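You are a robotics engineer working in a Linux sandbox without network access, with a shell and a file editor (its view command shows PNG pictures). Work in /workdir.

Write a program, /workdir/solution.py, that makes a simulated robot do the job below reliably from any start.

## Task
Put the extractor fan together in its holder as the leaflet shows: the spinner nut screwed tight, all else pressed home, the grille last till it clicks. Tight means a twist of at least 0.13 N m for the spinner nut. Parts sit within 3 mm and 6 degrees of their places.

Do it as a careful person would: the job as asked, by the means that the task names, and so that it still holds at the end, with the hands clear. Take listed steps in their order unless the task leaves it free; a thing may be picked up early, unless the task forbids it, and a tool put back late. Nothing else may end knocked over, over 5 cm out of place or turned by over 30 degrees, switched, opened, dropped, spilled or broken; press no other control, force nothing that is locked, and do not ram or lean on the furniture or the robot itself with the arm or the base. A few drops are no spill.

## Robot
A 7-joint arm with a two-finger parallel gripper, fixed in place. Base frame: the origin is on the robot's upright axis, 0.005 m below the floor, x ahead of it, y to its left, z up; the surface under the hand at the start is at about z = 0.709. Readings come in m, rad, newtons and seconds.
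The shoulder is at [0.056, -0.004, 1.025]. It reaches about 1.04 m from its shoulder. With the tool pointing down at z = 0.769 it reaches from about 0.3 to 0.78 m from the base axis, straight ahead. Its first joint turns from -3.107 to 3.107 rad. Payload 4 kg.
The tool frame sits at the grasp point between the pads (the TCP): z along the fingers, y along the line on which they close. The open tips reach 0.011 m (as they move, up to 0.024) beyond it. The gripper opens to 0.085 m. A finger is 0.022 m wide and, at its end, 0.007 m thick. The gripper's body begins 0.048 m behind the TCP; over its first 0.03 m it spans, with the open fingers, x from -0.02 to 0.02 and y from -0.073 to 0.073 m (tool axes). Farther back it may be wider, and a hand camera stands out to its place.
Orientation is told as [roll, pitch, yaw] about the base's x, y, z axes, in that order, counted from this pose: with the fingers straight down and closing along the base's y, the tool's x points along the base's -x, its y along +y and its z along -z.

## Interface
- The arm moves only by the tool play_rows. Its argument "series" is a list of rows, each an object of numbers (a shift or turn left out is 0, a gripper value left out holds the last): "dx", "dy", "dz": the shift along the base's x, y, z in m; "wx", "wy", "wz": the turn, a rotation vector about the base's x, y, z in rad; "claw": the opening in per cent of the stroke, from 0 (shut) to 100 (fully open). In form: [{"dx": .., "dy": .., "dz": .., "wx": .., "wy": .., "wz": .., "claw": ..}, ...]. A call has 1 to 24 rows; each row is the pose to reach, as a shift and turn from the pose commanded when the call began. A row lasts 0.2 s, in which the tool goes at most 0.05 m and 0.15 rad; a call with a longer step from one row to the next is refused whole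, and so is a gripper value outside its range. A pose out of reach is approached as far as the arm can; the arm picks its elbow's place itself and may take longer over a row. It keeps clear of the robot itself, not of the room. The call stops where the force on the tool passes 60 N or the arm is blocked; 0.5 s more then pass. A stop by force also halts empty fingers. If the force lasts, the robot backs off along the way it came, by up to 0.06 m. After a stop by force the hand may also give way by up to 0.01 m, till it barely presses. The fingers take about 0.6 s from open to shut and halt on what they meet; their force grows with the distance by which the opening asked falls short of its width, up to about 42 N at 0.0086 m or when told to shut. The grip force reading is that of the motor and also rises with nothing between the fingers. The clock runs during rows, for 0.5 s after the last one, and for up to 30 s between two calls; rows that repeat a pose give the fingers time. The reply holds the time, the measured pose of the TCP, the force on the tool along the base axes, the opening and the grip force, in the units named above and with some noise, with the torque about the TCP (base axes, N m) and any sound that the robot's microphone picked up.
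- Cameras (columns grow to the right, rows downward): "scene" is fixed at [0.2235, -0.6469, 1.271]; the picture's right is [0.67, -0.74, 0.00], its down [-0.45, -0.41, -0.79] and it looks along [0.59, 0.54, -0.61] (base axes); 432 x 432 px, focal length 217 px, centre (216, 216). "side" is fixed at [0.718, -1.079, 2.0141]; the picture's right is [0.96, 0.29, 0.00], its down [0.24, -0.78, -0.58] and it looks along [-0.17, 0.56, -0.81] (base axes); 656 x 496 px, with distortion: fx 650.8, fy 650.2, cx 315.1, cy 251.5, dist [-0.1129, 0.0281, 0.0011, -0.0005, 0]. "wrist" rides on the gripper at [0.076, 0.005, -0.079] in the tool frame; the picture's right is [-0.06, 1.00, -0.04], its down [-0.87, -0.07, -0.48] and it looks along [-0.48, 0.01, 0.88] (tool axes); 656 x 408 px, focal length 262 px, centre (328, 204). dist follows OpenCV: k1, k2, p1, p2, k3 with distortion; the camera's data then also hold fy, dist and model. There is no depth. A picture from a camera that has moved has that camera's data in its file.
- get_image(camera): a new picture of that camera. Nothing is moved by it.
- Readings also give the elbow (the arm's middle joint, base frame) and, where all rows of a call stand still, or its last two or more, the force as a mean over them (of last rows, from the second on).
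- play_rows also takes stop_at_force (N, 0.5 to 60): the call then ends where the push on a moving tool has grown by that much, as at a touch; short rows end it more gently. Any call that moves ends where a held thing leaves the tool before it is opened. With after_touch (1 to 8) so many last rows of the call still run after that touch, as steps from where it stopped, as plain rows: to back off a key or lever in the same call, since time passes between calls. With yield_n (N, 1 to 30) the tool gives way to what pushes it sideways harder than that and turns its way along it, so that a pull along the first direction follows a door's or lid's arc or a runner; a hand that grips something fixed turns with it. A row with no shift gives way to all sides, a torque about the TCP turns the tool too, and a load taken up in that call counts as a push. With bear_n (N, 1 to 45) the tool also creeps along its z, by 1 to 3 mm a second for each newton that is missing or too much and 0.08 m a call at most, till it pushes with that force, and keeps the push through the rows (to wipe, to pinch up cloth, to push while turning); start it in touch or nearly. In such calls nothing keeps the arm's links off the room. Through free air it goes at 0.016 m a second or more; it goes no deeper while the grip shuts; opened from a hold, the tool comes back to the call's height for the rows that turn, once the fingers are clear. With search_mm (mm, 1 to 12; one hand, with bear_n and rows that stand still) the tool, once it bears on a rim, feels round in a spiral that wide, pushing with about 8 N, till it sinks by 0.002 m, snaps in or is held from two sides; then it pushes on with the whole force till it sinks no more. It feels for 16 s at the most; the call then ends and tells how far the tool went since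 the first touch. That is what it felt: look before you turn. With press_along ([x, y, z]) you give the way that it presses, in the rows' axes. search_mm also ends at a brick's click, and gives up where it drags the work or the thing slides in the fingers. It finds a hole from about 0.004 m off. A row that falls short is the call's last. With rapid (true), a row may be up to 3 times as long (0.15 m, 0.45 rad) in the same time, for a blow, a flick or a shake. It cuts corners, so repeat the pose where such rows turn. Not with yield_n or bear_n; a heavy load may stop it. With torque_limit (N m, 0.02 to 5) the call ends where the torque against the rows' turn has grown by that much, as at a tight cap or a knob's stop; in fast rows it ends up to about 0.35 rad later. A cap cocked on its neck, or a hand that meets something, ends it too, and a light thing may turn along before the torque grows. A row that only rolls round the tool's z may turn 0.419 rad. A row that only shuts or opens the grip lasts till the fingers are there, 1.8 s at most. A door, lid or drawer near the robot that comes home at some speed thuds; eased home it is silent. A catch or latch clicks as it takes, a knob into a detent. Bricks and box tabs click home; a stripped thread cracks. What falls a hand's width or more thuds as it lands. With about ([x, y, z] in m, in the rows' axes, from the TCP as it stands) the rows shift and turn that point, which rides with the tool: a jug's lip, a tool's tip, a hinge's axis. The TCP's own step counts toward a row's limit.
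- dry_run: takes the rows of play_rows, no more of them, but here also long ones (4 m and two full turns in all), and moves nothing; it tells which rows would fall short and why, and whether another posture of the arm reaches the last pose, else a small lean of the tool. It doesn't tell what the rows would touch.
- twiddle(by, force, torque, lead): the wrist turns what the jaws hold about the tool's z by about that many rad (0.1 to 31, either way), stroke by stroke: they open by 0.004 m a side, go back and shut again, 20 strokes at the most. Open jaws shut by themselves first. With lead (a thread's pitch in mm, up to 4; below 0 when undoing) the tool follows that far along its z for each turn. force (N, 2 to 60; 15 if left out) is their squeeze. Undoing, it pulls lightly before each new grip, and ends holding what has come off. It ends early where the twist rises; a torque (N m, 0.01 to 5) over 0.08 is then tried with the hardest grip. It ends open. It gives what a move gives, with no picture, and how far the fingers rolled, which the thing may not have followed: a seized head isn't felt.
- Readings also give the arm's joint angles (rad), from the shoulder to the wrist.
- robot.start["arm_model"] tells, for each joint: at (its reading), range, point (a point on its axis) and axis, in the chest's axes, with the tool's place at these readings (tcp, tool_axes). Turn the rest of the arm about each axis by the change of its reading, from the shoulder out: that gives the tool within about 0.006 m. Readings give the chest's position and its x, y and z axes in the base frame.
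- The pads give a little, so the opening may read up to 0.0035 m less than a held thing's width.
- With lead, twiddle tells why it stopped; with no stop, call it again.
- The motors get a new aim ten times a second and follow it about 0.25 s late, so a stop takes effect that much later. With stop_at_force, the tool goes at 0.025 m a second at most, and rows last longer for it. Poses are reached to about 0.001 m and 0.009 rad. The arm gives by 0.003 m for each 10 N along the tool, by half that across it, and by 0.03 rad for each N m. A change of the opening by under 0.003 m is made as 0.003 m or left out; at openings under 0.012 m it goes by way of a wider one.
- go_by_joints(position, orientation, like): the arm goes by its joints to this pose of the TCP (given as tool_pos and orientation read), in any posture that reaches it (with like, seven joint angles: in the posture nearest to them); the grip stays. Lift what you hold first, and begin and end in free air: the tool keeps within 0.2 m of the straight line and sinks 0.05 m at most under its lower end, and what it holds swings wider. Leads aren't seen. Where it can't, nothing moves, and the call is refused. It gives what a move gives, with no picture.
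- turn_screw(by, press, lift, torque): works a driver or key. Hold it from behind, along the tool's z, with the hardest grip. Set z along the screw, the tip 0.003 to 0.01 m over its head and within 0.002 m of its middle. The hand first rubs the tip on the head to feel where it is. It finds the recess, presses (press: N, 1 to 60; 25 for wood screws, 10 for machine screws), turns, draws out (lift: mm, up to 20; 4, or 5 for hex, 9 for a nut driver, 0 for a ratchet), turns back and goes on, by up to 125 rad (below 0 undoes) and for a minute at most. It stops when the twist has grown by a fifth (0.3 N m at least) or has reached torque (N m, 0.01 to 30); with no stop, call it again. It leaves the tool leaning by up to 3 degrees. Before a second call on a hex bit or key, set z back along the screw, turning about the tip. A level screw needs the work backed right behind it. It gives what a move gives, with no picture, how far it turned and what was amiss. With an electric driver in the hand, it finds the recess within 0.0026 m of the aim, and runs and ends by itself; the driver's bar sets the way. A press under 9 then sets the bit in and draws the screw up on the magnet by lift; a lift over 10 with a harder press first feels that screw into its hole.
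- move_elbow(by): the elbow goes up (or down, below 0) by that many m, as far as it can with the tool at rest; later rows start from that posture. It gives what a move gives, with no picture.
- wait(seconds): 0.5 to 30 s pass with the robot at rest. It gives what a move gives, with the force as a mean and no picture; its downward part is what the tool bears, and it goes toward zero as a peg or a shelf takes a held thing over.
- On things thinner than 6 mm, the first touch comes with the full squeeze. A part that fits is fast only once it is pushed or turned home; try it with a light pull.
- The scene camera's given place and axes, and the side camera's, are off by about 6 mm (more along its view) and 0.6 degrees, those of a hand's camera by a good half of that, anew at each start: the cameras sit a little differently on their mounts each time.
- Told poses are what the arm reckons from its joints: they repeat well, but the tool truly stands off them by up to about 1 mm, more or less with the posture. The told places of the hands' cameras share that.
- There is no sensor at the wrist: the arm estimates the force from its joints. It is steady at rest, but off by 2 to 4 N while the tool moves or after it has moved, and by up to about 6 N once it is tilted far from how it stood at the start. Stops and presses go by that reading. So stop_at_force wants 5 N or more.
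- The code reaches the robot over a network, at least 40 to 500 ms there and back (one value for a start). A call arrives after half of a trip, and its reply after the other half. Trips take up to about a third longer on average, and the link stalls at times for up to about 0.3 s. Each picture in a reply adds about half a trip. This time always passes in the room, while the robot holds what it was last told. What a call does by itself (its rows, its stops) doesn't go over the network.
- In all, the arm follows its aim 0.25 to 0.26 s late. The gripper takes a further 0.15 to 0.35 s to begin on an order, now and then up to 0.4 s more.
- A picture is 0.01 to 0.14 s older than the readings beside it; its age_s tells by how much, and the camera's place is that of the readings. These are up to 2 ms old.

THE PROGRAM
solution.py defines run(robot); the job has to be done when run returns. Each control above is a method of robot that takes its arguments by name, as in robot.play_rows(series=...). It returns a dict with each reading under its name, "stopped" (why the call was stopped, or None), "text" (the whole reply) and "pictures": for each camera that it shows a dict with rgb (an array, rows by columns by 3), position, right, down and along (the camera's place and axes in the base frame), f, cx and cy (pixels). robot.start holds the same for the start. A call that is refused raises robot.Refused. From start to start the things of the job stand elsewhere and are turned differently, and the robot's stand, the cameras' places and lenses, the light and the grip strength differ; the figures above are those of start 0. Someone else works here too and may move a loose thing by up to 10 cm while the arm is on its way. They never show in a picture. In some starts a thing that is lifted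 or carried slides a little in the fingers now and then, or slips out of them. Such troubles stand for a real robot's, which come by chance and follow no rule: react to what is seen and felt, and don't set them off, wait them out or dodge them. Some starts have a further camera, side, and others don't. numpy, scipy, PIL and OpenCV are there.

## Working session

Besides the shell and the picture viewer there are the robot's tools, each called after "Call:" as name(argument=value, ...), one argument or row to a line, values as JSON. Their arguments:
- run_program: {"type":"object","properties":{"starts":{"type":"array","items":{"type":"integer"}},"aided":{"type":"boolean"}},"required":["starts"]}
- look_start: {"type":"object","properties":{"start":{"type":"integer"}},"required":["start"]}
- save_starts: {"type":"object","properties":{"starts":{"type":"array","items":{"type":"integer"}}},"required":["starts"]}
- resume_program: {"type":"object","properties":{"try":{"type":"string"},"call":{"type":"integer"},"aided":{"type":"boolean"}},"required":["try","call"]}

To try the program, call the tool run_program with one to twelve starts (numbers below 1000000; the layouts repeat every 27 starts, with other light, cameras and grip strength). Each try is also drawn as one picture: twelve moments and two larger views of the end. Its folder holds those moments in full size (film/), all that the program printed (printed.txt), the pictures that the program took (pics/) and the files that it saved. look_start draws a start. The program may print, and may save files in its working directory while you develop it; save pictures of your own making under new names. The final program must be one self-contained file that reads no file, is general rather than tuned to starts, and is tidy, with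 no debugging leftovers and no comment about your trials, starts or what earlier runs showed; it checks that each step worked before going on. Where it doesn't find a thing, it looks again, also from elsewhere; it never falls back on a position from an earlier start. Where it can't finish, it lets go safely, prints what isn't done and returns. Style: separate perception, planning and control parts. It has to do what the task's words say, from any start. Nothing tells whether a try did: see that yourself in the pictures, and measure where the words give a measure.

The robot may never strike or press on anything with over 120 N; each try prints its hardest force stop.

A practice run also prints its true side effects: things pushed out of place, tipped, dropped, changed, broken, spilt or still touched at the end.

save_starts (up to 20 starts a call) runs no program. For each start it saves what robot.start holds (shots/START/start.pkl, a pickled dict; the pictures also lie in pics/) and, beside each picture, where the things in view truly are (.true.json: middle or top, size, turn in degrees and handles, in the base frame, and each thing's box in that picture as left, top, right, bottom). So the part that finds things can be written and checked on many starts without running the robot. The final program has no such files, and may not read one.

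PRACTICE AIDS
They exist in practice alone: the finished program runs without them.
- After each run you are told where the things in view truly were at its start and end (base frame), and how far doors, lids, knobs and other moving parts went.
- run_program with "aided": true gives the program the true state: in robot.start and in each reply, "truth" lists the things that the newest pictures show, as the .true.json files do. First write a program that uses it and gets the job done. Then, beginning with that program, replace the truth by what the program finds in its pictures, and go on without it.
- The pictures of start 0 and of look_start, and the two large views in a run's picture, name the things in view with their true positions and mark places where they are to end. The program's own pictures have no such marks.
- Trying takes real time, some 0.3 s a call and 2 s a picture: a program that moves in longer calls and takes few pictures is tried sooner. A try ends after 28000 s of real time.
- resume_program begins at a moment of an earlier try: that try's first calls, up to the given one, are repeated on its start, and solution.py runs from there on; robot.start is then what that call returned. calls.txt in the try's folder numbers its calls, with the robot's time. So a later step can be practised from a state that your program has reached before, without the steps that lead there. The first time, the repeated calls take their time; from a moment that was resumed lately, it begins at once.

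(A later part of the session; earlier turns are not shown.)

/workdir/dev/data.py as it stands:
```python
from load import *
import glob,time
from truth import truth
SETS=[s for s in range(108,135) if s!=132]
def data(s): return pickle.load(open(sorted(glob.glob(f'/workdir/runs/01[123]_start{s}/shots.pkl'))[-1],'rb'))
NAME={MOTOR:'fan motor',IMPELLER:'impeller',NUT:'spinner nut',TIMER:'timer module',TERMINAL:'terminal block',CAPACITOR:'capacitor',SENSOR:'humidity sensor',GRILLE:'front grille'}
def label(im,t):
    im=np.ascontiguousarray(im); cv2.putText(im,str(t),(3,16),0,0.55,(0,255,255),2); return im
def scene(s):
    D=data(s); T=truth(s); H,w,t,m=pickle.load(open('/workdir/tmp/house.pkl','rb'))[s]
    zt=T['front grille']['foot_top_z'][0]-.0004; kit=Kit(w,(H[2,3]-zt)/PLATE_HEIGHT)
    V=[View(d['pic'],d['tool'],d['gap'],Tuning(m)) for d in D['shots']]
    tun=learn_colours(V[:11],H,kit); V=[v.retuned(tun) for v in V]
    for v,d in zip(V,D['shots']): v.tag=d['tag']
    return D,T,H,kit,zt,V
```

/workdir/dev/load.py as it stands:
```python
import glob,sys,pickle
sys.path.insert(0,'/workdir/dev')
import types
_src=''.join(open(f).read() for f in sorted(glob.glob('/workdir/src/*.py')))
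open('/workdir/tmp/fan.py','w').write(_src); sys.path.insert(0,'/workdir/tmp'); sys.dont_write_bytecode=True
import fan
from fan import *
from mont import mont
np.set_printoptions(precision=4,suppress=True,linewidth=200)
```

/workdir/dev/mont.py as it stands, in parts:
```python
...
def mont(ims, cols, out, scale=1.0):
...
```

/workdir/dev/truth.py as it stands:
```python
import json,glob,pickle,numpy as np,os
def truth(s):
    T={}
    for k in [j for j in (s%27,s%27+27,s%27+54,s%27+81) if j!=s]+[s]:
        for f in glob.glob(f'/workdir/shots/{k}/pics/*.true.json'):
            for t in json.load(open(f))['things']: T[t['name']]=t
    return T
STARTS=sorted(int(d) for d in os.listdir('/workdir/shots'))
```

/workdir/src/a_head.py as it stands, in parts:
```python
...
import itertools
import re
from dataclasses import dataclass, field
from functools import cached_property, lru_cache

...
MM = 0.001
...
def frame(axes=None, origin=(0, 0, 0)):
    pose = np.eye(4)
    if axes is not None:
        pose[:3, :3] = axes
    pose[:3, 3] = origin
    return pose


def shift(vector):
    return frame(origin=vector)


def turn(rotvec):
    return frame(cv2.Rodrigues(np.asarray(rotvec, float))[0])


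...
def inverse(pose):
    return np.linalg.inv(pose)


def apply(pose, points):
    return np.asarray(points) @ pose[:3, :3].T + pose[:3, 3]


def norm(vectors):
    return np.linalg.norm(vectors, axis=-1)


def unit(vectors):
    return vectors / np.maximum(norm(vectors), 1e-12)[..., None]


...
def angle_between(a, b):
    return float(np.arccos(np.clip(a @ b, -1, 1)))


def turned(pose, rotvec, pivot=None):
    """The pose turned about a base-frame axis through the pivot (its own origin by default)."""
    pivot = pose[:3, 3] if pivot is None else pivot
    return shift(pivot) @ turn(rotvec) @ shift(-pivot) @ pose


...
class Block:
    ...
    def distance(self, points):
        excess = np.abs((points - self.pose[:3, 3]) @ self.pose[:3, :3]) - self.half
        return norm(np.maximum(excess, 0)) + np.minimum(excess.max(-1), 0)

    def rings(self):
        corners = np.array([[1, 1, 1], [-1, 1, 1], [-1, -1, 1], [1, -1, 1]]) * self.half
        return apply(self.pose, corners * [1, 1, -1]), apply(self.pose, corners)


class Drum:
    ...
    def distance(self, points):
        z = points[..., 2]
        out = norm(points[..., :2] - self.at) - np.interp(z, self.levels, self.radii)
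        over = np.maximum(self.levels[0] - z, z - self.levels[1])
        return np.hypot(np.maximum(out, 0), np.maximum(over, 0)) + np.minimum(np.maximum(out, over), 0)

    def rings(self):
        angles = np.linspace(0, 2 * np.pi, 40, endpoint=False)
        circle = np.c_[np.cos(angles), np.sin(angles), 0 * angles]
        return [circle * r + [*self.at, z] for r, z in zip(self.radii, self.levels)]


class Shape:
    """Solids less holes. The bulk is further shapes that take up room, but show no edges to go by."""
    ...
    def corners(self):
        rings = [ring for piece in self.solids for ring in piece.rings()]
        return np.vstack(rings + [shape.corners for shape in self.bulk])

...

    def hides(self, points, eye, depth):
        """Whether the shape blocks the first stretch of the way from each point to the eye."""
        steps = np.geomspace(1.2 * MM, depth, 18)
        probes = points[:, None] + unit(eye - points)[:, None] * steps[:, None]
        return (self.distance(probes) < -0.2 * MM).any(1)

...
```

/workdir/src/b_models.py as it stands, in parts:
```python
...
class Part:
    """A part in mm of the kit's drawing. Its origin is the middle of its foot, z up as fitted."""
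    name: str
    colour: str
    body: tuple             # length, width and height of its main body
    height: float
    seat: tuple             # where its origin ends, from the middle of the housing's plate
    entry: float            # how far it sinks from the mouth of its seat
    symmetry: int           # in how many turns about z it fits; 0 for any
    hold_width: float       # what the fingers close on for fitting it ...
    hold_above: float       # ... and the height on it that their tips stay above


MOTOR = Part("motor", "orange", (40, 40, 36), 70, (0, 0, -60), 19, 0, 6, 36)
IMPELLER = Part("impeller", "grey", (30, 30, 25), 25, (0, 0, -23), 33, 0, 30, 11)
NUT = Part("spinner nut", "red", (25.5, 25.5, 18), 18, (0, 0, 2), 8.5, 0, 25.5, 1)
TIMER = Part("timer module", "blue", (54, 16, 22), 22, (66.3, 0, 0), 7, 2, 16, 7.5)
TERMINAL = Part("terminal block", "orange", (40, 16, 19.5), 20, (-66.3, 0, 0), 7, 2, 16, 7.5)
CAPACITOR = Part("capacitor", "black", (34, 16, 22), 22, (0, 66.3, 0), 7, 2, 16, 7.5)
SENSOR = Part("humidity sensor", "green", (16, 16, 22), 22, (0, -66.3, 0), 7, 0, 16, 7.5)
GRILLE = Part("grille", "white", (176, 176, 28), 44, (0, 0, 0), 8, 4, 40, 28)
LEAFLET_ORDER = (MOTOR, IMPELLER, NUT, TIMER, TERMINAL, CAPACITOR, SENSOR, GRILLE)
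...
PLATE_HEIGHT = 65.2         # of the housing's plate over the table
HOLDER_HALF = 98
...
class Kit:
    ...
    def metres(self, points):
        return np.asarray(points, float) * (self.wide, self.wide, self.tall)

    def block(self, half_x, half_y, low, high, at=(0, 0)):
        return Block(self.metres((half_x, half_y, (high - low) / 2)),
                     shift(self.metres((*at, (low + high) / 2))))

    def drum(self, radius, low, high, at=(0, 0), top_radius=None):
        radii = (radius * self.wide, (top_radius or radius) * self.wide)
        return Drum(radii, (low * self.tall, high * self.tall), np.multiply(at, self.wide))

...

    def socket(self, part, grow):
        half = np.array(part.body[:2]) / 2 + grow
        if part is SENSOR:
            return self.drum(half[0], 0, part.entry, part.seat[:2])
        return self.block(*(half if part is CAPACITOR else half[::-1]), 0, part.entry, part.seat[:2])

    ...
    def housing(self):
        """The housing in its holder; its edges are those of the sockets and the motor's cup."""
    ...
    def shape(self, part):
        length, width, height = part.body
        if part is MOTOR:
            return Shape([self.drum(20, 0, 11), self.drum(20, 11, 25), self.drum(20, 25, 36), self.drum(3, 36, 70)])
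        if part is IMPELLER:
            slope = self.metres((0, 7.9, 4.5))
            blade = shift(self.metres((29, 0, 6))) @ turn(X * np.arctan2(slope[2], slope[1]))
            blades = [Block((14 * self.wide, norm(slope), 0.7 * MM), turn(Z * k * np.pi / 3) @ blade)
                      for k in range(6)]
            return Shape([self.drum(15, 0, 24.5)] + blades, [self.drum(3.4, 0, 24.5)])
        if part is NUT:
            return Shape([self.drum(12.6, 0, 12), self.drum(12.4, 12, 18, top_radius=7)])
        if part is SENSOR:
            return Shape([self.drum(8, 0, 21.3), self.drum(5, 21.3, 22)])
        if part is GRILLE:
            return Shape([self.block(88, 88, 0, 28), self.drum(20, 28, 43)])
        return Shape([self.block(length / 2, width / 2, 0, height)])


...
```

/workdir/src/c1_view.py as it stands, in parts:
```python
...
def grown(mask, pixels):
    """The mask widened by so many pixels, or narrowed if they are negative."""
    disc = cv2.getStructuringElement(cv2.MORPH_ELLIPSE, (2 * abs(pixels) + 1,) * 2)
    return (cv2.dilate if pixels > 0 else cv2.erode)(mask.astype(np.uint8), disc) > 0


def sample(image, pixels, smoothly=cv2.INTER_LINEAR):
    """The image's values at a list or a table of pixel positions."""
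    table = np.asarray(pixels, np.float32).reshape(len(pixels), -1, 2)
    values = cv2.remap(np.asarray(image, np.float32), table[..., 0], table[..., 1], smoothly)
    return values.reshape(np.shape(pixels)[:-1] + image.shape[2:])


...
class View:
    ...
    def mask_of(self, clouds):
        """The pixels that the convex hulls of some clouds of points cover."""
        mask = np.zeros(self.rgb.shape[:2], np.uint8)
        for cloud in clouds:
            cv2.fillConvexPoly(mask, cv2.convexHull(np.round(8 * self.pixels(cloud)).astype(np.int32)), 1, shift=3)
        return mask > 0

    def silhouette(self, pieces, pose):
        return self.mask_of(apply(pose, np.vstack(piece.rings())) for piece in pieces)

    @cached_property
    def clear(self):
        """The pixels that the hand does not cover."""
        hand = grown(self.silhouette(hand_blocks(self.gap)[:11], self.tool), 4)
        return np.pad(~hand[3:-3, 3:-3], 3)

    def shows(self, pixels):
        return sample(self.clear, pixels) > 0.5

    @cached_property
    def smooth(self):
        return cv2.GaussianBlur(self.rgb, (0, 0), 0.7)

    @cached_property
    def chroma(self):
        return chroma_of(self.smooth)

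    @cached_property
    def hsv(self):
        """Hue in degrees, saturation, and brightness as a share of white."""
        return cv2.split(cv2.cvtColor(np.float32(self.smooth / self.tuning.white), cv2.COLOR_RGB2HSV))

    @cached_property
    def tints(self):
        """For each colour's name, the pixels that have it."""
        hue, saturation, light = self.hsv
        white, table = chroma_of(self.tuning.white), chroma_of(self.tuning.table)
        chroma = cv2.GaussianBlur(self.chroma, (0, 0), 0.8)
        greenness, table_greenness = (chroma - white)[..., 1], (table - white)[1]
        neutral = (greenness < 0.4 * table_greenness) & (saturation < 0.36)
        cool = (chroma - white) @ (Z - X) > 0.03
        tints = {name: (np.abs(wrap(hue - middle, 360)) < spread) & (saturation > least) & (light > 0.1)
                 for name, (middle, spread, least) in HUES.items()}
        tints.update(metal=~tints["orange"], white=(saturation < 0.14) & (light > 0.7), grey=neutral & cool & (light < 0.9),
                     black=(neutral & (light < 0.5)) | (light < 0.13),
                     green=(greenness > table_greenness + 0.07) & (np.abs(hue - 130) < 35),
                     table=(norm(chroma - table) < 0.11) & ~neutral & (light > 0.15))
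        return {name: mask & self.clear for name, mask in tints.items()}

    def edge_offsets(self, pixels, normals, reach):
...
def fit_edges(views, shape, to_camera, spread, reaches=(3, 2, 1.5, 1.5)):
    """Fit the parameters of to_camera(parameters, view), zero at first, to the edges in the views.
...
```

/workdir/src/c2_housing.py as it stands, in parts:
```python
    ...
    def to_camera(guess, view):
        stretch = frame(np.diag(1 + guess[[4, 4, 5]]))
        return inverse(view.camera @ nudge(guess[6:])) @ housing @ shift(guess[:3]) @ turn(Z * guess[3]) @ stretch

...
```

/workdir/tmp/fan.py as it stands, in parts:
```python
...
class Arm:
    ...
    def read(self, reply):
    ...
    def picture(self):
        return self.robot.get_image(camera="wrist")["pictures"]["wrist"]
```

View /workdir/tmp/a.png

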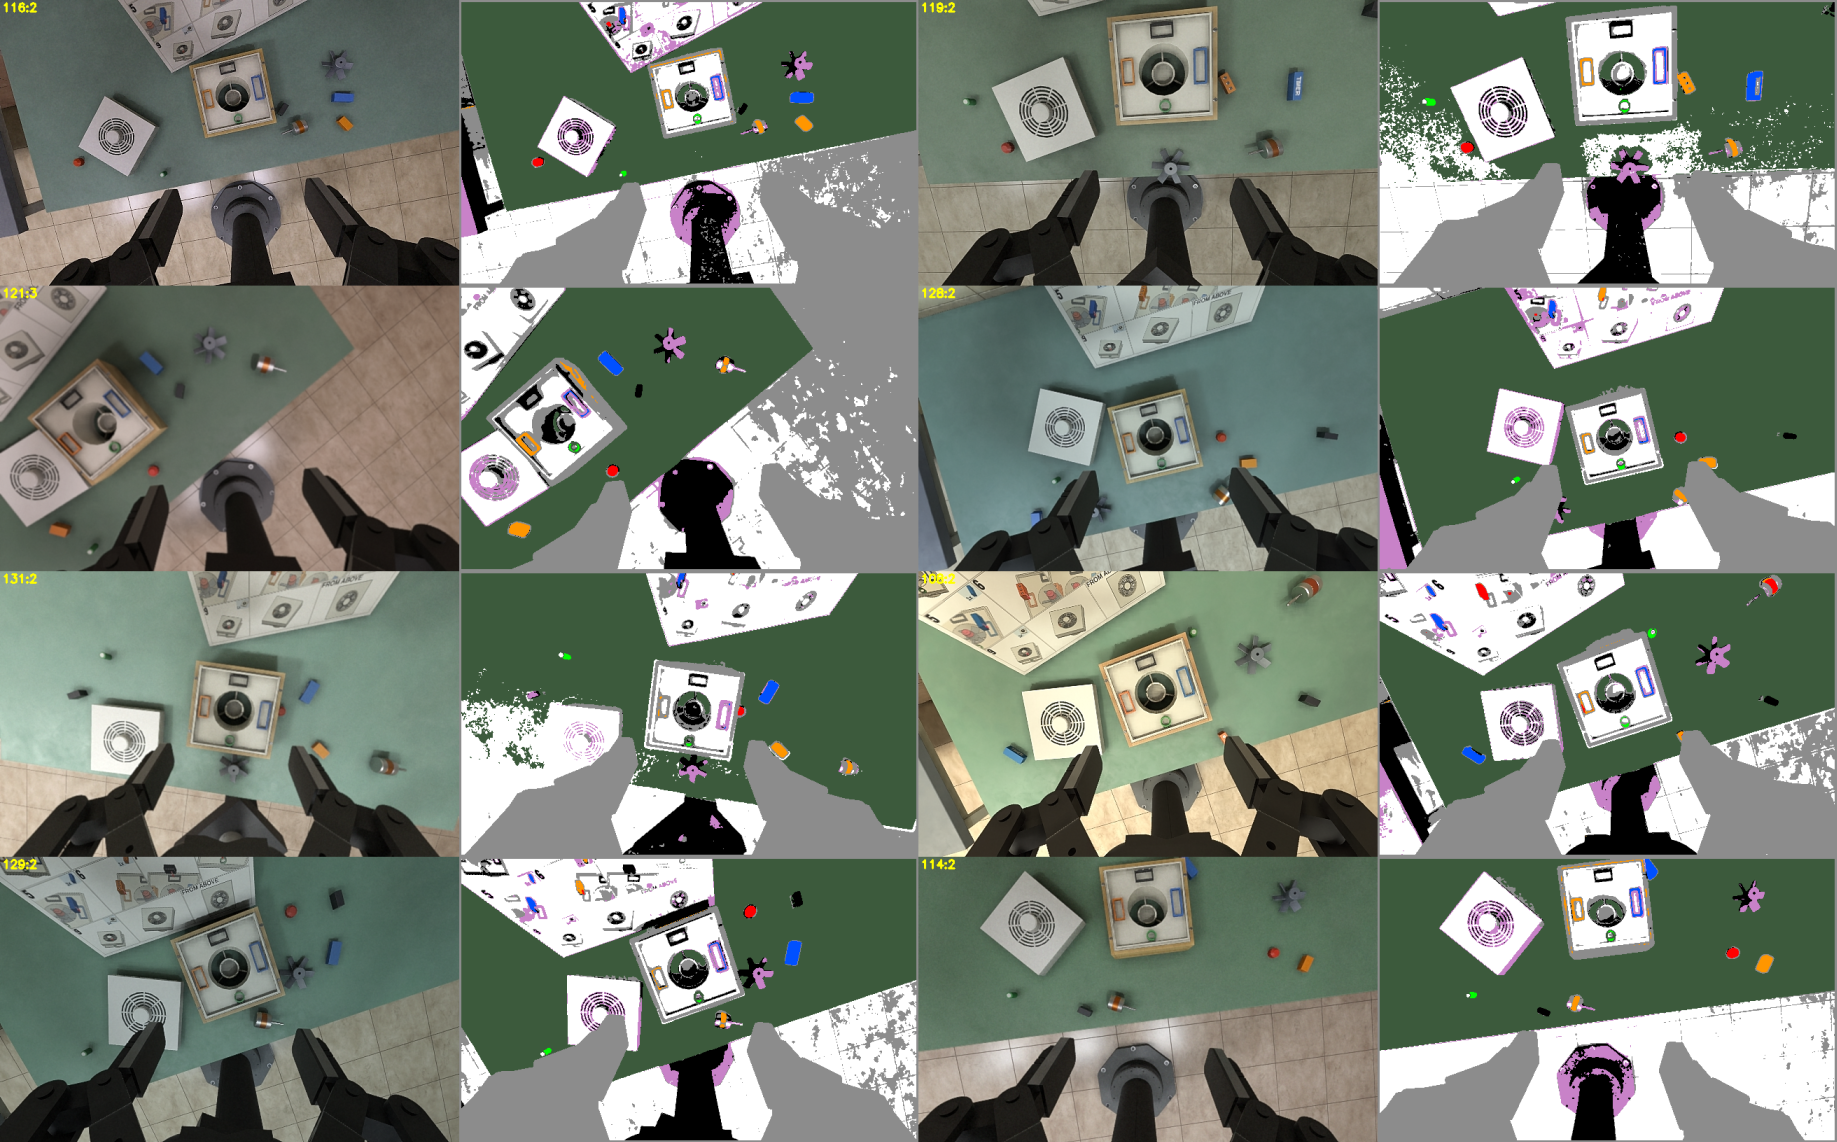

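```bash
cd /workdir && python3 - <<'E'
p='/workdir/src/c1_view.py'; s=open(p).read()
s=s.replace('white=(saturation < 0.14) & (light > 0.7)','white=(saturation < 0.14) & (light > 0.6) & (greenness < 0.5 * table_greenness)')
s=s.replace('''    def shows(self, pixels):''','''    def behind(self, clouds):
        """The same view, but blind where some clouds of points cover it."""
        view = copy(self)
        view.clear = self.clear & ~grown(self.mask_of(clouds), 2)
        return view

    def shows(self, pixels):''')
s=s.replace('''        return {name: mask & self.clear for name, mask in tints.items()}
''','''        return tints

    @cached_property
    def edginess(self):
        """From 0 to 1, how clearly the colour changes along each of eight directions."""
        right, down = (cv2.Sobel(self.smooth, -1, *order, scale=1 / 8) for order in ((1, 0), (0, 1)))
        slopes = np.array([norm(cv2.addWeighted(right, np.cos(a), down, np.sin(a), 0)) for a in np.arange(8) * np.pi / 8])
        slopes = np.maximum(slopes - np.roll(slopes, 4, 0), 0)
        return slopes / (slopes + 6)
''')
open(p,'w').write(s)
p='/workdir/src/a_head.py'; s=open(p).read()
s=s.replace('import re\n','import re\nfrom copy import copy\n')
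s=s.replace('''    def hides(self''','''    @cached_property
    def skin(self):
        """Samples on the faces: points, normals, and the number of the solid that they lie on."""
        samples = []
        for number, piece in enumerate(self.solids):
            low, high = piece.rings()
            up = unit(high.mean(0) - low.mean(0))
            for i in range(0, len(low), 4 if piece.round else 1):
                side = unit(np.cross(low[i] - low[i - 1], high[i] - low[i]))
                for across, share in itertools.product([0.5] if piece.round else [0.2, 0.5, 0.8], (0.3, 0.72)):
                    foot, top = (ring[i] + across * (ring[i - 1] - ring[i]) for ring in (low, high))
                    samples += [(foot + share * (top - foot), side, number),
                                (low.mean(0) + share * (foot - low.mean(0)), -up, number),
                                (high.mean(0) + share * (top - high.mean(0)), up, number)]
        points, normals, numbers = (np.array(column) for column in zip(*samples))
        outer = self.distance(points + 0.5 * MM * normals) > 0.3 * MM
        return points[outer], normals[outer], numbers[outer]

    def hides(self''')
s=s.rstrip('\n')+'''

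    def visible_skin(self, eye):
        points, normals, numbers = self.skin
        seen = np.flatnonzero((unit(eye - points) * normals).sum(1) > 0.3)
        seen = seen[~self.hides(points[seen], eye, self.radius)]
        return points[seen], numbers[seen]


'''
open(p,'w').write(s)
p='/workdir/src/b_models.py'; s=open(p).read()
s=s.replace("    colour: str\n","    colours: tuple          # of its solids, the one that it is found by first\n")
for a,b in (('"motor", "orange"','"motor", ("orange", "metal")'),('"grey"','("grey",)'),('"red"','("red",)'),('"blue"','("blue",)'),('block", "orange"','block", ("orange",)'),('"black"','("black",)'),('"green"','("green", "white")'),('"grille", "white"','"grille", ("white",)')): s=s.replace(a,b,1)
s=s.replace('self.drum(20, 0, 11), self.drum(20, 11, 25), ','self.drum(20, 11, 25), self.drum(20, 0, 11), ')
s=s.replace('Shape([self.block(88, 88, 0, 28), self.drum(20, 28, 43)])','Shape([self.block(88, 88, 0, 28)], bulk=[Shape([self.drum(20, 28, 44)])])')
open(p,'w').write(s)
E
cat >> src/c2_housing.py <<'E'
class Table:
    """A map of the table top, as a grid of cells in the housing's axes."""
    CELL = 0.004
    CORNER = np.array([-0.9, -0.5])

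    def __init__(self, housing, level, views):
        self.level = level
        self.frame = frame(housing[:3, :3], [*housing[:2, 3], level])
        xs, ys = np.meshgrid(*(np.arange(end, -end, self.CELL) for end in self.CORNER))
        self.cells = apply(self.frame, np.dstack([xs, ys, 0 * xs]))
        seen = [grown(grown(view.values(view.tints["table"] & view.clear, self.cells) > 0.5, -2), 2) for view in views]
        _, patches, stats, _ = cv2.connectedComponentsWithStats(np.uint8(np.any(seen, 0)))
        self.bare = patches == 1 + stats[1:, cv2.CC_STAT_AREA].argmax()
        outline = cv2.convexHull(cv2.findNonZero(np.uint8(self.bare)))
        self.top = cv2.fillConvexPoly(np.zeros(xs.shape, np.uint8), outline, 1) > 0

    def values(self, grid, points):
        return sample(grid, (apply(inverse(self.frame), points)[..., :2] - self.CORNER) / self.CELL)


E
cat > src/c3_parts.py <<'E'
# ======================================================================================
# Perception: the loose parts
# ======================================================================================

UPRIGHT, ON_SIDE, ON_END, ON_HEAD = np.eye(4), turn(X * np.pi / 2), turn(Y * np.pi / 2), turn(X * np.pi)


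@dataclass
class Scene:
    """What is known of the workplace."""
    kit: Kit
    housing: np.ndarray
    table: Table
    loose: dict = field(default_factory=dict)
    fitted: list = field(default_factory=list)

    def seat(self, part):
        return self.housing @ self.kit.seat(part)

    def holder_cloud(self, depth):
        return apply(self.housing, np.vstack(self.kit.block(HOLDER_HALF, HOLDER_HALF, -depth, 0).rings()))

    def cloud(self, part):
        return apply(self.seat(part) if part in self.fitted else self.loose[part], self.kit.shape(part).corners)

    def middle(self, part):
        return apply(self.loose[part], self.kit.middle(part))


def likely_places(part, views, scene):
    """Spots on the table with a patch of the part's colour and about its size, the best first."""
    table, kit = scene.table, scene.kit
    covers = [scene.holder_cloud(PLATE_HEIGHT)] + [scene.cloud(other) for other in scene.loose if other is not part]
    cells = table.cells + 1.4 * kit.middle(part)
    tinted, seen = 0, 0
    for view in views:
        clear, pixels = view.behind(covers).clear, view.pixels(cells)
        tinted, seen = tinted + sample(view.tints[part.colours[0]] & clear, pixels), seen + sample(clear, pixels)
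    share = np.float32(tinted / np.maximum(seen, 1) * grown(table.top, 3))
    size = 0.3 * kit.shape(part).radius / table.CELL
    score = cv2.GaussianBlur(share, (0, 0), size) - cv2.GaussianBlur(share, (0, 0), 2.5 * size)
    peaks = (score == cv2.dilate(score, np.ones((9, 9)))) & (score > 0.03)
    return table.cells[peaks][np.argsort(-score[peaks])]


def rests_of(part):
    """The ways a part can lie, each with the turn after which it looks the same."""
    if part is GRILLE:
        return [(UPRIGHT, np.pi / 2)]
    if part is IMPELLER:
        return [(UPRIGHT, np.pi / 3), (ON_HEAD, np.pi / 3)]
    if part.symmetry:
        return [(UPRIGHT, np.pi), (ON_SIDE, np.pi), (ON_END, np.pi)]
    return [(UPRIGHT, 0), (ON_SIDE, 2 * np.pi)] + [(ON_HEAD, 0)] * (part is not MOTOR)


def likeness(part, kit, views, pose, offsets):
    """From 0 to 1, how much the views look like the part at the pose shifted by each offset."""
    shape, middle = kit.shape(part), apply(pose, kit.middle(part))
    edges, paint, spill = ([np.zeros((1, len(offsets)))] for _ in range(3))
    for view in views:
        moves = view.pixels(middle + offsets) - view.pixels(middle)

        def at(pixels):
            moved = np.clip(np.rint(pixels[:, None] + moves).astype(int), 0, np.array(view.clear.shape[::-1]) - 1)
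            return moved[..., 1], moved[..., 0]

        _, pixels, normals = view.outline(shape, view.to_camera @ pose)
        if len(pixels) < 8:
            continue
        directions = np.rint(np.arctan2(normals[:, 1], normals[:, 0]) * 8 / np.pi).astype(int) % 8
        edges.append(view.edginess[(directions[:, None], *at(pixels))])
        points, numbers = shape.visible_skin(apply(inverse(pose), view.eye))
        spots, numbers = view.pixels(apply(pose, points)), np.minimum(numbers, len(part.colours) - 1)
        shown = view.shows(spots)
        paint += [view.tints[colour][at(spots[shown & (numbers == k)])] for k, colour in enumerate(part.colours)]
        around = np.vstack([pixels + 4 * normals, pixels - 4 * normals])
        outside = sample(view.clear & ~grown(view.silhouette(shape.solids, pose), 2), around) > 0.5
        spill.append(view.tints[part.colours[0]][at(around[outside])])
    edges, paint, spill = (np.vstack(shares).mean(0) for shares in (edges, paint, spill))
    return edges * (0.1 + 0.9 * paint) * (1 - 0.6 * spill)


def find_pose(part, kit, views, place):
    """The best fitting pose of the part resting near a place, and its likeness."""
    shape = kit.shape(part)
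    steps = np.linspace(-1, 1, 19) * max(12 * MM, 0.3 * shape.radius)
    offsets = np.array([(x, y, 0) for x in steps for y in steps])
    fits = []
    for rest, period in rests_of(part):
        yaws = np.arange(0, period + 1e-6, np.clip(5 * MM / shape.radius, 0.05, 0.15) if part is not MOTOR else 0.15)
        poses = [kit.resting(part, turn(Z * yaw) @ rest, place) for yaw in yaws]
        scores = np.array([likeness(part, kit, views, pose, offsets) for pose in poses])
        best_yaw, best_offset = np.unravel_index(scores.argmax(), scores.shape)
        fits.append(refine_pose(part, kit, views, shift(offsets[best_offset]) @ poses[best_yaw]))
    return max(fits, key=lambda fit: fit[1])


def refine_pose(part, kit, views, pose):
    """Slide and turn a resting part onto its edges in the views. Returns the pose and its likeness."""
    def moved(guess):
        return shift([*guess[:2], 0]) @ turned(pose, Z * guess[2], apply(pose, kit.middle(part)))

    guess, _ = fit_edges(views, kit.shape(part), lambda guess, view: view.to_camera @ moved(guess),
                         (3 * MM, 3 * MM, 0.1), (3, 2, 1.5))
    return moved(guess), float(likeness(part, kit, views, moved(guess), np.zeros((1, 3)))[0])


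E
python3 - <<'E'
p='/workdir/src/b_models.py'; s=open(p).read()
s=s.replace('''    def socket(self''','''    def middle(self, part):
        return self.metres((0, 0, part.body[2] / 2))

    def resting(self, part, attitude, place):
        """The part's pose with that attitude, its middle over the place and its lowest point on it."""
        attitude = frame(attitude[:3, :3])
        lowest = apply(attitude, self.shape(part).corners)[:, 2].min()
        return shift(place - [*apply(attitude, self.middle(part))[:2], lowest]) @ attitude

    def socket(self''')
open(p,'w').write(s)
E
cat >> dev/data.py <<'E'
def true_pose(part,t,kit):
    """bbox centre, tilt, yaw"""
    return np.array(t['centre']),t['tilt'],t['yaw']
def centre(part,kit,pose): return apply(pose,kit.metres((0,0,part.height/2)))
def draw(v,shape,pose,r,sz=200,ctr=None):
    ctr=apply(pose,shape.corners.mean(0)) if ctr is None else ctr
    c=v.pixels(ctr); k=sz/2/(r*v.focal/norm(v.eye-ctr))
    I=cv2.warpAffine(v.picture['rgb'][...,::-1],np.array([[k,0,sz/2-k*c[0]],[0,k,sz/2-k*c[1]]]),(sz,sz),flags=cv2.INTER_CUBIC)
    _,P,_=v.outline(shape,v.to_camera@pose)
    for u in np.round((P-c)*k+sz/2).astype(int):
        if 0<=u.min() and u.max()<sz: I[u[1],u[0]]=(0,255,255)
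    return I
E
cat > dev/t_parts.py <<'E'
from data import *
ims=[]; st={p:[] for p in LEAFLET_ORDER}
for s in [int(a) for a in sys.argv[1:]] or SETS:
    D,T,H,kit,zt,V=scene(s); t0=time.time()
    sc=Scene(kit,H,Table(H,zt,V[:11])); line=[]
    for p in (GRILLE,IMPELLER,TIMER,MOTOR,TERMINAL,NUT,CAPACITOR,SENSOR):
        t=T[NAME[p]]; c=np.array(t['centre']); pl=likely_places(p,V[:5],sc); d=norm(pl[:,:2]-c[:2]) if len(pl) else np.array([9])
        ok=np.flatnonzero(d<(.05 if p is GRILLE else .03))
        vs=[v.behind([sc.holder_cloud(0)]) for v in V if v.tag==NAME[p]]
        place=pl[ok[0]] if len(ok) else np.array([*c[:2],zt])
        pose,score=find_pose(p,kit,vs,place); sc.loose[p]=pose; e=norm(centre(p,kit,pose)-c)/MM
        tilt=round(np.degrees(angle_between(pose[:3,2],Z))); bad=abs(tilt-t['tilt'])>10
        st[p].append((ok[0] if len(ok) else 99,e,score))
        if not len(ok) or ok[0]>0 or e>1.8 or bad: line.append('%s r%d e%.1f s%.2f%s'%(p.name[:5],*st[p][-1],' TILT' if bad else ''))
        if e>1.8 or bad: ims+=[label(draw(v,kit.shape(p),pose,kit.shape(p).radius*1.1),s) for v in vs]
    print(s,'%.0fs'%(time.time()-t0),' | '.join(line))
for p,r in st.items(): r=np.array(r); print(p.name,'err',np.percentile(r[:,1],[50,90,100]).round(1),'score',np.percentile(r[:,2],[0,10,50]).round(2))
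if ims: mont(ims[:48],8,'../tmp/a.png')
E
cd dev && python3 t_parts.py
```

```text
108 4s grill r3 e1.3 s0.55 | motor r1 e0.9 s0.52 | capac r1 e0.6 s0.60
109 4s grill r0 e44.1 s0.24 | motor r1 e0.8 s0.53 | capac r4 e0.5 s0.51
110 4s grill r1 e41.2 s0.20 | motor r1 e1.4 s0.46
111 4s grill r2 e10.6 s0.24 | motor r1 e1.0 s0.47 | capac r2 e0.7 s0.32
112 4s grill r0 e7.9 s0.21 | motor r1 e1.0 s0.48 | spinn r0 e3.4 s0.64 TILT | capac r1 e1.4 s0.47
113 5s grill r0 e12.7 s0.12 | motor r2 e0.5 s0.54 | capac r16 e0.3 s0.37
114 4s motor r1 e0.6 s0.55 | capac r1 e0.5 s0.58
115 4s grill r0 e4.5 s0.26 | motor r1 e0.9 s0.51 | spinn r0 e2.9 s0.64 TILT | capac r3 e0.6 s0.57
116 4s grill r0 e45.6 s0.25 | motor r2 e1.5 s0.53 | capac r1 e1.3 s0.46
117 4s grill r0 e67.3 s0.14 | motor r1 e0.4 s0.48 | capac r11 e0.7 s0.54
118 4s grill r2 e1.9 s0.58 | motor r1 e1.7 s0.55
119 4s grill r2 e7.4 s0.16 | timer r0 e6.3 s0.27 TILT | motor r1 e0.6 s0.52 | termi r0 e1.4 s0.69 TILT | capac r5 e0.6 s0.55
120 4s grill r0 e8.6 s0.27 | motor r2 e0.5 s0.52 | spinn r0 e2.7 s0.66 TILT
121 4s grill r0 e1.9 s0.57 | timer r0 e2.0 s0.60 | motor r1 e1.7 s0.43 | spinn r0 e2.1 s0.66 | capac r1 e1.8 s0.40
122 4s grill r1 e3.1 s0.46 | motor r1 e0.7 s0.44 | spinn r0 e1.9 s0.61 | capac r1 e0.7 s0.34
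123 4s grill r0 e41.2 s0.27 | motor r1 e1.2 s0.57 | capac r1 e1.0 s0.51
124 4s grill r2 e42.7 s0.22 | motor r1 e1.3 s0.53 | spinn r99 e0.9 s0.68
125 4s grill r0 e4.2 s0.43 | motor r1 e1.3 s0.44 | capac r4 e0.6 s0.56
126 4s motor r1 e0.2 s0.54
127 4s grill r0 e50.7 s0.24 | motor r1 e0.6 s0.50 | capac r8 e1.2 s0.55
128 4s motor r1 e0.5 s0.50 | capac r1 e0.4 s0.52
129 4s grill r0 e47.1 s0.11 | motor r1 e1.5 s0.54 | capac r1 e0.2 s0.59 | humid r1 e0.1 s0.54
130 4s grill r1 e69.9 s0.08 | motor r1 e0.7 s0.53
131 4s motor r1 e0.6 s0.51 | spinn r0 e2.8 s0.55 TILT | capac r1 e0.9 s0.35
133 4s motor r1 e1.3 s0.40 | spinn r0 e2.0 s0.61 TILT
134 4s grill r0 e7.7 s0.16 | motor r2 e0.9 s0.51 | capac r3 e1.1 s0.58
motor err [0.9 1.5 1.7] score [0.4  0.44 0.51]
impeller err [0.8 1.3 1.6] score [0.48 0.51 0.54]
spinner nut err [1.  2.7 3.4] score [0.52 0.56 0.64]
timer module err [0.9 1.6 6.3] score [0.27 0.39 0.55]
terminal block err [0.9 1.4 1.7] score [0.55 0.61 0.69]
capacitor err [0.7 1.2 1.8] score [0.32 0.36 0.53]
humidity sensor err [0.9 1.2 1.6] score [0.45 0.49 0.55]
grille err [ 7.8 48.9 69.9] score [0.08 0.13 0.25]
```

```bash
cd /workdir && python3 - <<'E'
p='/workdir/src/c3_parts.py'; s=open(p).read()
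s=s.replace("size = 0.3 * kit.shape(part).radius / table.CELL","size = (0.5 if part is GRILLE else 0.3) * kit.span(part) / table.CELL")
s=s.replace('''    shape = kit.shape(part)
    steps = np.linspace(-1, 1, 19) * max(12 * MM, 0.3 * shape.radius)
''','''    reach = max(13.5 * MM, 0.25 * kit.span(part))
    steps = np.arange(-reach, reach + MM, 1.5 * MM)
''')
s=s.replace("np.clip(5 * MM / shape.radius, 0.05, 0.15) if part is not MOTOR else 0.15","min(5.5 * MM / kit.span(part), 0.25)")
s+='''def marking(part, kit, view, pose, normal):
    """How much the colour varies along a long face of a box, or None if the view misses that face."""
    half = kit.metres(part.body) / 2
    centre = kit.middle(part) + normal * half
    if unit(view.eye - apply(pose, centre)) @ pose[:3, :3] @ normal < 0.42:
        return None
    strip = [[centre + half * (along * X + across * np.cross(normal, X)) for across in (-0.25, 0, 0.25)]
             for along in np.linspace(-0.8, 0.8, 33)]
    pixels = view.pixels(apply(pose, strip))
    if not view.shows(pixels).all():
        return None
    colours = sample(view.smooth, pixels).mean(1)
    trend = np.polynomial.polynomial.polyvander(np.linspace(-1, 1, len(colours)), 1)
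    ripple = colours - trend @ np.linalg.lstsq(trend, colours, rcond=None)[0]
    return float(norm(ripple.std(0)) / (colours.mean() + 25))


'''
open(p,'w').write(s)
p='/workdir/src/b_models.py'; s=open(p).read()
s=s.replace('''    def resting(self''','''    def span(self, part):
        """How far the part reaches from the middle of its body."""
        return float(norm(self.shape(part).corners - self.middle(part)).max())

    def resting(self''')
s=s.replace("self.drum(12.4, 12, 18, top_radius=7)])","self.drum(12.4, 12, 18, top_radius=7)], [self.drum(3.2, 0, 12)])")
open(p,'w').write(s)
p='/workdir/src/c3_parts.py'; s=open(p).read()
s=s.replace("        shown = view.shows(spots)\n","        shown = view.shows(spots) & ~((part in MARKED) & (points[:, 2] > 1.9 * kit.middle(part)[2]))\n")
s=s.replace("\n\n\n@dataclass\nclass Scene","\nMARKED = (TIMER, TERMINAL)      # a label or screws tell their top\n\n\n@dataclass\nclass Scene")
open(p,'w').write(s)
p='/workdir/dev/t_parts.py'; s=open(p).read()
s=s.replace("TIMER,MOTOR,TERMINAL,NUT","TIMER,TERMINAL,NUT,MOTOR").replace("ims=[];","ims=[]; marks=[];")
s=s.replace("        if e>1.8 or bad:","""        if p in MARKED:
            for v in vs:
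                for n in (Y,-Y,Z):
                    m=marking(p,kit,v,pose,n)
                    if m is not None: marks.append((m,abs((pose[:3,:3]@n)[2])>.5,label(draw(v,Shape([kit.block(.1,.1,9,10)]),pose,.035,100),'%.3f'%m)))
        if e>1.8 or bad:""")
s+="""marks.sort(key=lambda m:m[0]); print('top',np.round([m[0] for m in marks if m[1]],3)[-30:]); mont([m[2] for m in marks if not m[1]],10,'../tmp/b.png')
"""
open(p,'w').write(s)
E
cd dev && python3 t_parts.py | grep -v 's $'
```

```text
108 4s grill r2 e0.5 s0.60 | humid r1 e0.6 s0.59
109 4s capac r4 e0.5 s0.51
110 5s capac r1 e0.9 s0.51
112 4s grill r0 e2.4 s0.47 | capac r1 e1.4 s0.47
113 5s grill r0 e40.5 s0.23 | motor r1 e0.5 s0.54 | capac r12 e0.3 s0.37
116 4s motor r1 e1.5 s0.54 | capac r1 e1.3 s0.46
117 5s capac r11 e0.7 s0.54
118 5s grill r1 e2.1 s0.56
119 4s grill r0 e14.9 s0.22 | termi r0 e1.4 s0.69 TILT | capac r5 e0.6 s0.55
120 4s grill r1 e6.0 s0.29 | motor r1 e0.7 s0.52
121 4s timer r0 e2.0 s0.60 | spinn r0 e2.1 s0.66
122 5s termi r0 e2.0 s0.54 TILT | spinn r0 e1.9 s0.61
123 4s grill r1 e1.7 s0.45 | capac r1 e1.0 s0.51
124 4s grill r1 e0.7 s0.50
127 4s capac r1 e1.2 s0.55
129 4s grill r2 e1.4 s0.57 | capac r1 e0.2 s0.60 | humid r1 e0.1 s0.54
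130 5s grill r0 e2.6 s0.37
131 5s grill r0 e4.5 s0.36 | capac r2 e0.9 s0.35
134 5s termi r1 e0.7 s0.74 | motor r1 e0.9 s0.53 | capac r1 e1.1 s0.58
motor err [0.8 1.5 1.7] score [0.41 0.44 0.52]
impeller err [0.8 1.3 1.6] score [0.48 0.51 0.54]
spinner nut err [0.9 1.4 2.1] score [0.52 0.56 0.64]
timer module err [0.9 1.5 2. ] score [0.38 0.4  0.61]
terminal block err [0.9 1.4 2. ] score [0.54 0.63 0.68]
capacitor err [0.7 1.2 1.8] score [0.32 0.36 0.53]
humidity sensor err [0.9 1.3 1.6] score [0.45 0.49 0.55]
grille err [ 1.5  5.3 40.5] score [0.22 0.33 0.56]
top [0.019 0.02  0.021 0.021 0.023 0.027 0.027 0.028 0.029 0.032 0.034 0.035 0.041 0.045 0.051 0.068 0.096 0.103 0.163 0.175 0.199 0.219 0.234 0.248 0.251 0.253 0.262 0.294 0.311 0.318]
```

View /workdir/tmp/b.png

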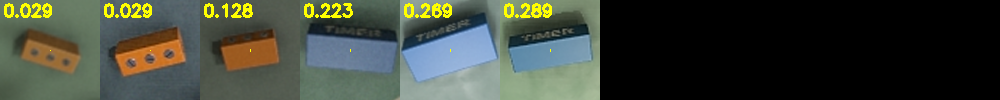

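View /workdir/tmp/a.png

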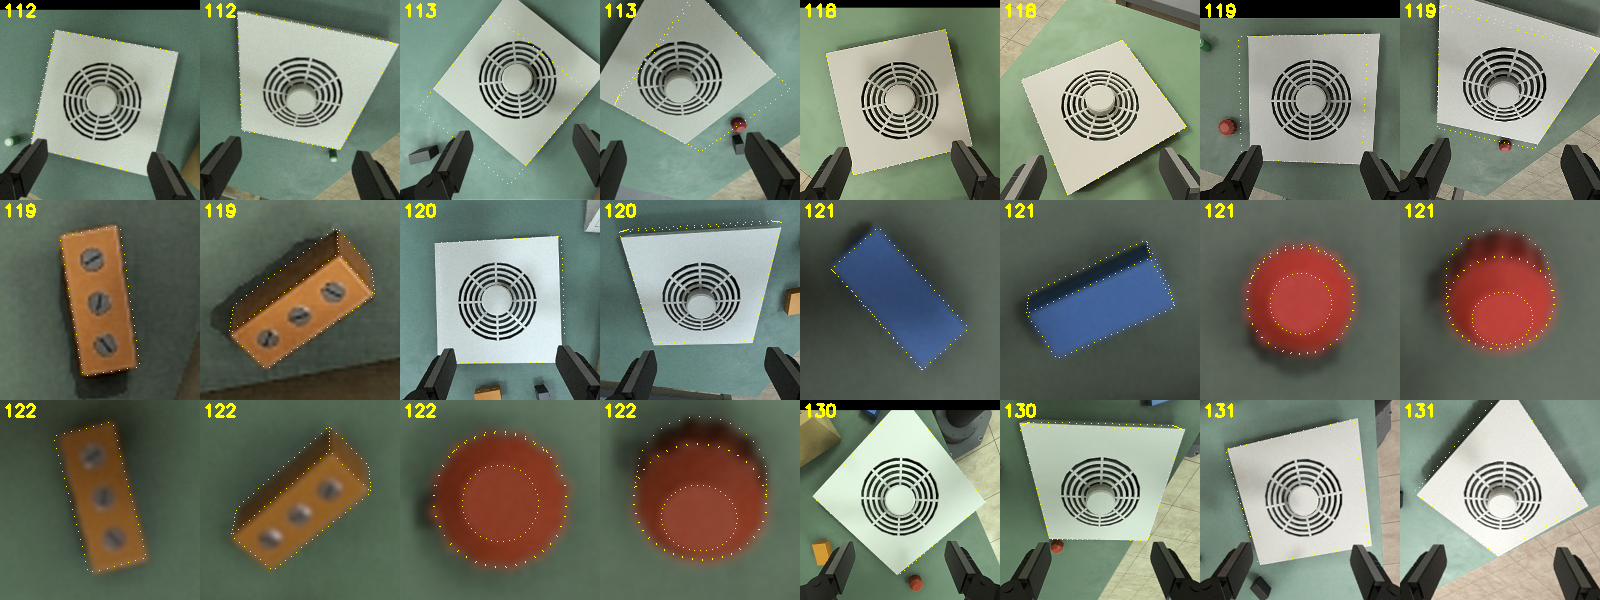

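```bash
cd /workdir/dev && python3 - <<'E'
from data import *
ims=[]
for s in (113,117,119,109):
    D,T,H,kit,zt,V=scene(s); tb=Table(H,zt,V[:11]); sc=Scene(kit,H,tb)
    I=np.nanmedian([np.where(v.values(v.clear,tb.cells)[...,None]>.5,v.values(v.rgb,tb.cells),np.nan) for v in V[:5]],0)[...,::-1]; I=np.ascontiguousarray(np.nan_to_num(I).astype('u1'))
    I[tb.top&~grown(tb.top,-1)]=(255,0,0); I[tb.bare&~grown(tb.bare,-1)]=(0,255,0)
    for p,c in ((GRILLE,(0,0,255)),(CAPACITOR,(0,255,255))):
        for k,q in enumerate(likely_places(p,V[:5],sc)[:14]):
            u=((apply(inverse(tb.frame),q)[:2]-tb.CORNER)/tb.CELL).astype(int); cv2.circle(I,tuple(u.tolist()),4 if k==0 else 2,c,-1)
    ims.append(I[::-1])
mont(ims,2,'../tmp/b.png',1.6)
E
```

```text
<stdin>:5: RuntimeWarning: All-NaN slice encountered
```

View /workdir/tmp/b.png

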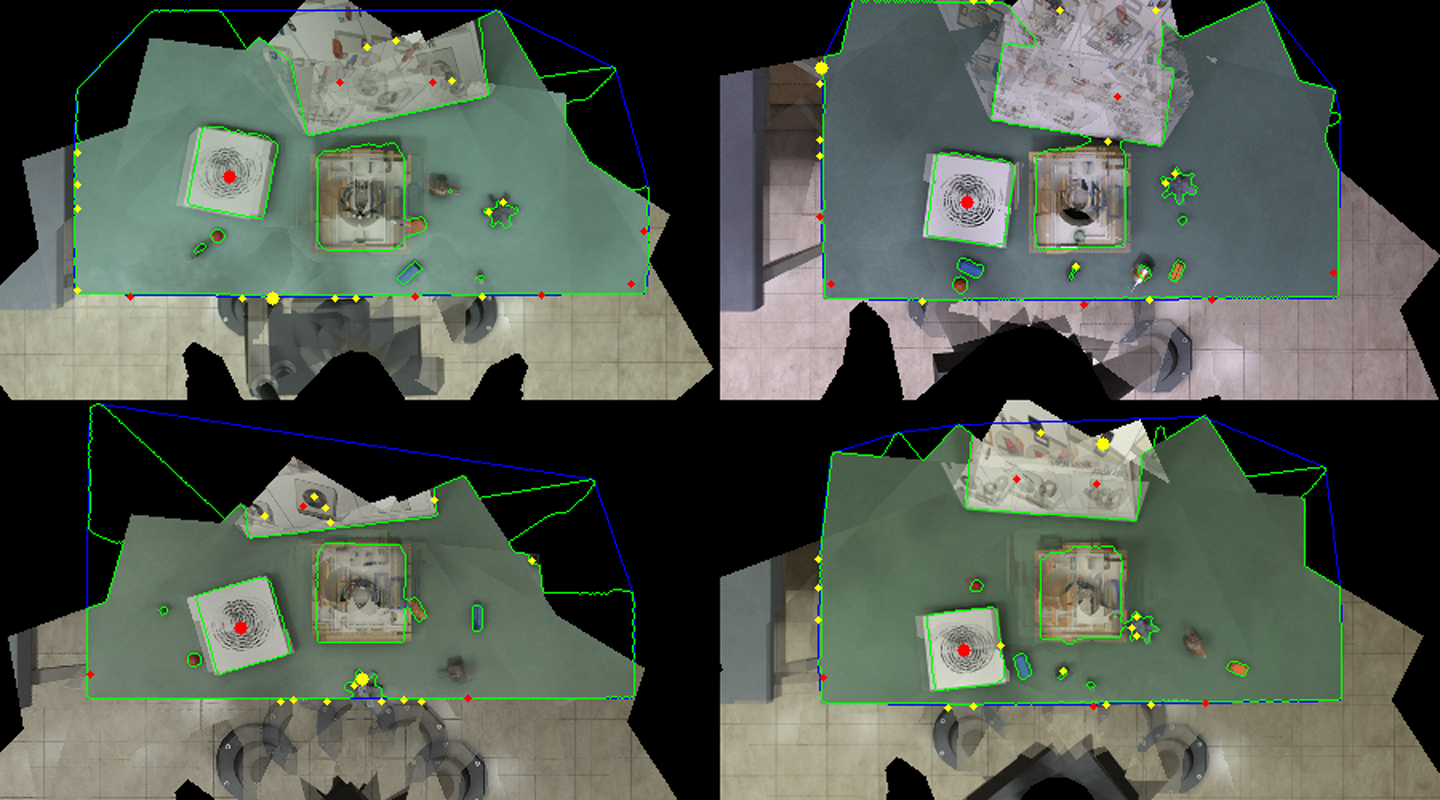

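```bash
cd /workdir && python3 - <<'E'
p='/workdir/src/c3_parts.py'; s=open(p).read()
s=s.replace("* grown(table.top, 3))","* grown(table.top, -2))")
s=s.replace("    peaks = (score","    score *= np.minimum(cv2.GaussianBlur(np.float32(table.bare), (0, 0), 2.5 * size + 3) / 0.45, 1) ** 2\n    peaks = (score")
a=s.index("def find_pose"); b=s.index("def refine_pose")
s=s[:a]+'''def find_pose(part, kit, views, place, rounds=3):
    """The best fitting pose of the part resting near a place, and its likeness."""
    reach = max(13.5 * MM, 0.15 * kit.span(part))
    steps = np.arange(-reach, reach + MM, 1.5 * MM)
    offsets = np.array([(x, y, 0) for x in steps for y in steps])
    fits = []
    for rest, period in rests_of(part):
        yaws = np.arange(0, period + 1e-6, min(4.5 * MM / kit.span(part), 0.25))
        poses = [kit.resting(part, turn(Z * yaw) @ rest, place) for yaw in yaws]
        scores = np.array([likeness(part, kit, views, pose, offsets) for pose in poses])
        best_yaw, best_offset = np.unravel_index(scores.argmax(), scores.shape)
        fits.append(refine_pose(part, kit, views, shift(offsets[best_offset]) @ poses[best_yaw]))
    pose, score = max(fits, key=lambda fit: fit[1])
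    found = np.array([*apply(pose, kit.middle(part))[:2], place[2]])
    if rounds > 1 and norm(found - place) > 9 * MM:
        return find_pose(part, kit, views, found, rounds - 1)
    return pose, score


'''+s[b:]
open(p,'w').write(s)
E
cd dev && python3 t_parts.py | grep -v 's $'; grep -n -i "twiddle\|nut" exp2.py | cut -c1-260; cat exp3.py
```

```text
109 4s grill r0 e2.0 s0.52
110 5s grill r0 e21.8 s0.31
111 6s grill r0 e20.9 s0.34
112 5s grill r0 e1.9 s0.49
113 5s grill r0 e21.0 s0.24 | capac r2 e0.3 s0.37
117 5s capac r3 e0.7 s0.54
118 5s grill r0 e2.1 s0.56
119 5s grill r0 e15.0 s0.22 | termi r0 e1.4 s0.69 TILT
121 4s grill r0 e1.9 s0.54 | timer r0 e2.0 s0.60 | spinn r0 e2.1 s0.66
122 5s termi r0 e2.0 s0.53 TILT | spinn r0 e1.9 s0.61
123 5s grill r0 e2.9 s0.38
125 4s grill r0 e3.9 s0.42
motor err [0.8 1.5 1.7] score [0.41 0.44 0.52]
impeller err [0.8 1.3 1.6] score [0.49 0.51 0.54]
spinner nut err [0.9 1.4 2.1] score [0.52 0.56 0.64]
timer module err [0.9 1.5 2. ] score [0.38 0.4  0.61]
terminal block err [0.9 1.4 2. ] score [0.53 0.63 0.68]
capacitor err [0.7 1.2 1.8] score [0.32 0.35 0.53]
humidity sensor err [0.9 1.3 1.6] score [0.45 0.49 0.55]
grille err [ 1.4 17.9 21.8] score [0.22 0.33 0.54]
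top [0.019 0.02  0.021 0.021 0.023 0.027 0.027 0.028 0.029 0.032 0.034 0.035 0.041 0.045 0.051 0.068 0.097 0.103 0.163 0.175 0.199 0.219 0.233 0.248 0.252 0.253 0.262 0.295 0.309 0.323]
1:def nut2(a):
4:        d=a.take(a.r.twiddle(by=25,force=20,torque=0.2,lead=1.25)); a.show('twiddle'); a.truth('nut'); print({k:v for k,v in d.items() if k not in('text','truth')} if d['stopped'] else '')
8:    a.rel(dw=[0,0,-0.3],w=0.03,torque_limit=0.25); a.show('turn'); a.truth('nut')
42:        nut2(a)
def tz(a,n=4):
    v=[a.take(a.r.wait(seconds=0.5))['wrist_torque'][2] for i in range(n)]; return np.round(np.mean(v),3),np.round(np.std(v),3)
def yaws(a): return [(t['name'][-5:],t['yaw'],t['foot_top_z'][0]) for t in a.shot('t')['truth'] if t['name'] in('fan motor','impeller','spinner nut','fan housing')]
def run(robot):
    a=Arm(robot)
    a.go([0.6183,-0.1912,0.7675],down(-0.525),fine=1)
    for i in range(3):
        d=a.take(a.r.twiddle(by=25,force=20,lead=1.25)); a.show('twiddle'); print(yaws(a))
        if d['stopped']: break
    a.go(a.p,down(3.0)); print('free',tz(a)); a.rel(dw=[0,0,-0.1]); print('free',tz(a)); a.rel(claw=0); print('grip',tz(a))
    for i in range(26):
        d=a.rel(dw=[0,0,-0.06 if i<14 else -0.14]); h=[l for l in d['text'].split('\n') if 'heard' in l]
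        print(i,d['orientation'][2],d['finger_gap'],d['wrist_torque'][2],tz(a),h,yaws(a) if i%3==2 else '')
    a.rel(claw=50); print('free',tz(a),yaws(a)); a.rel([0,0,0.08])
```

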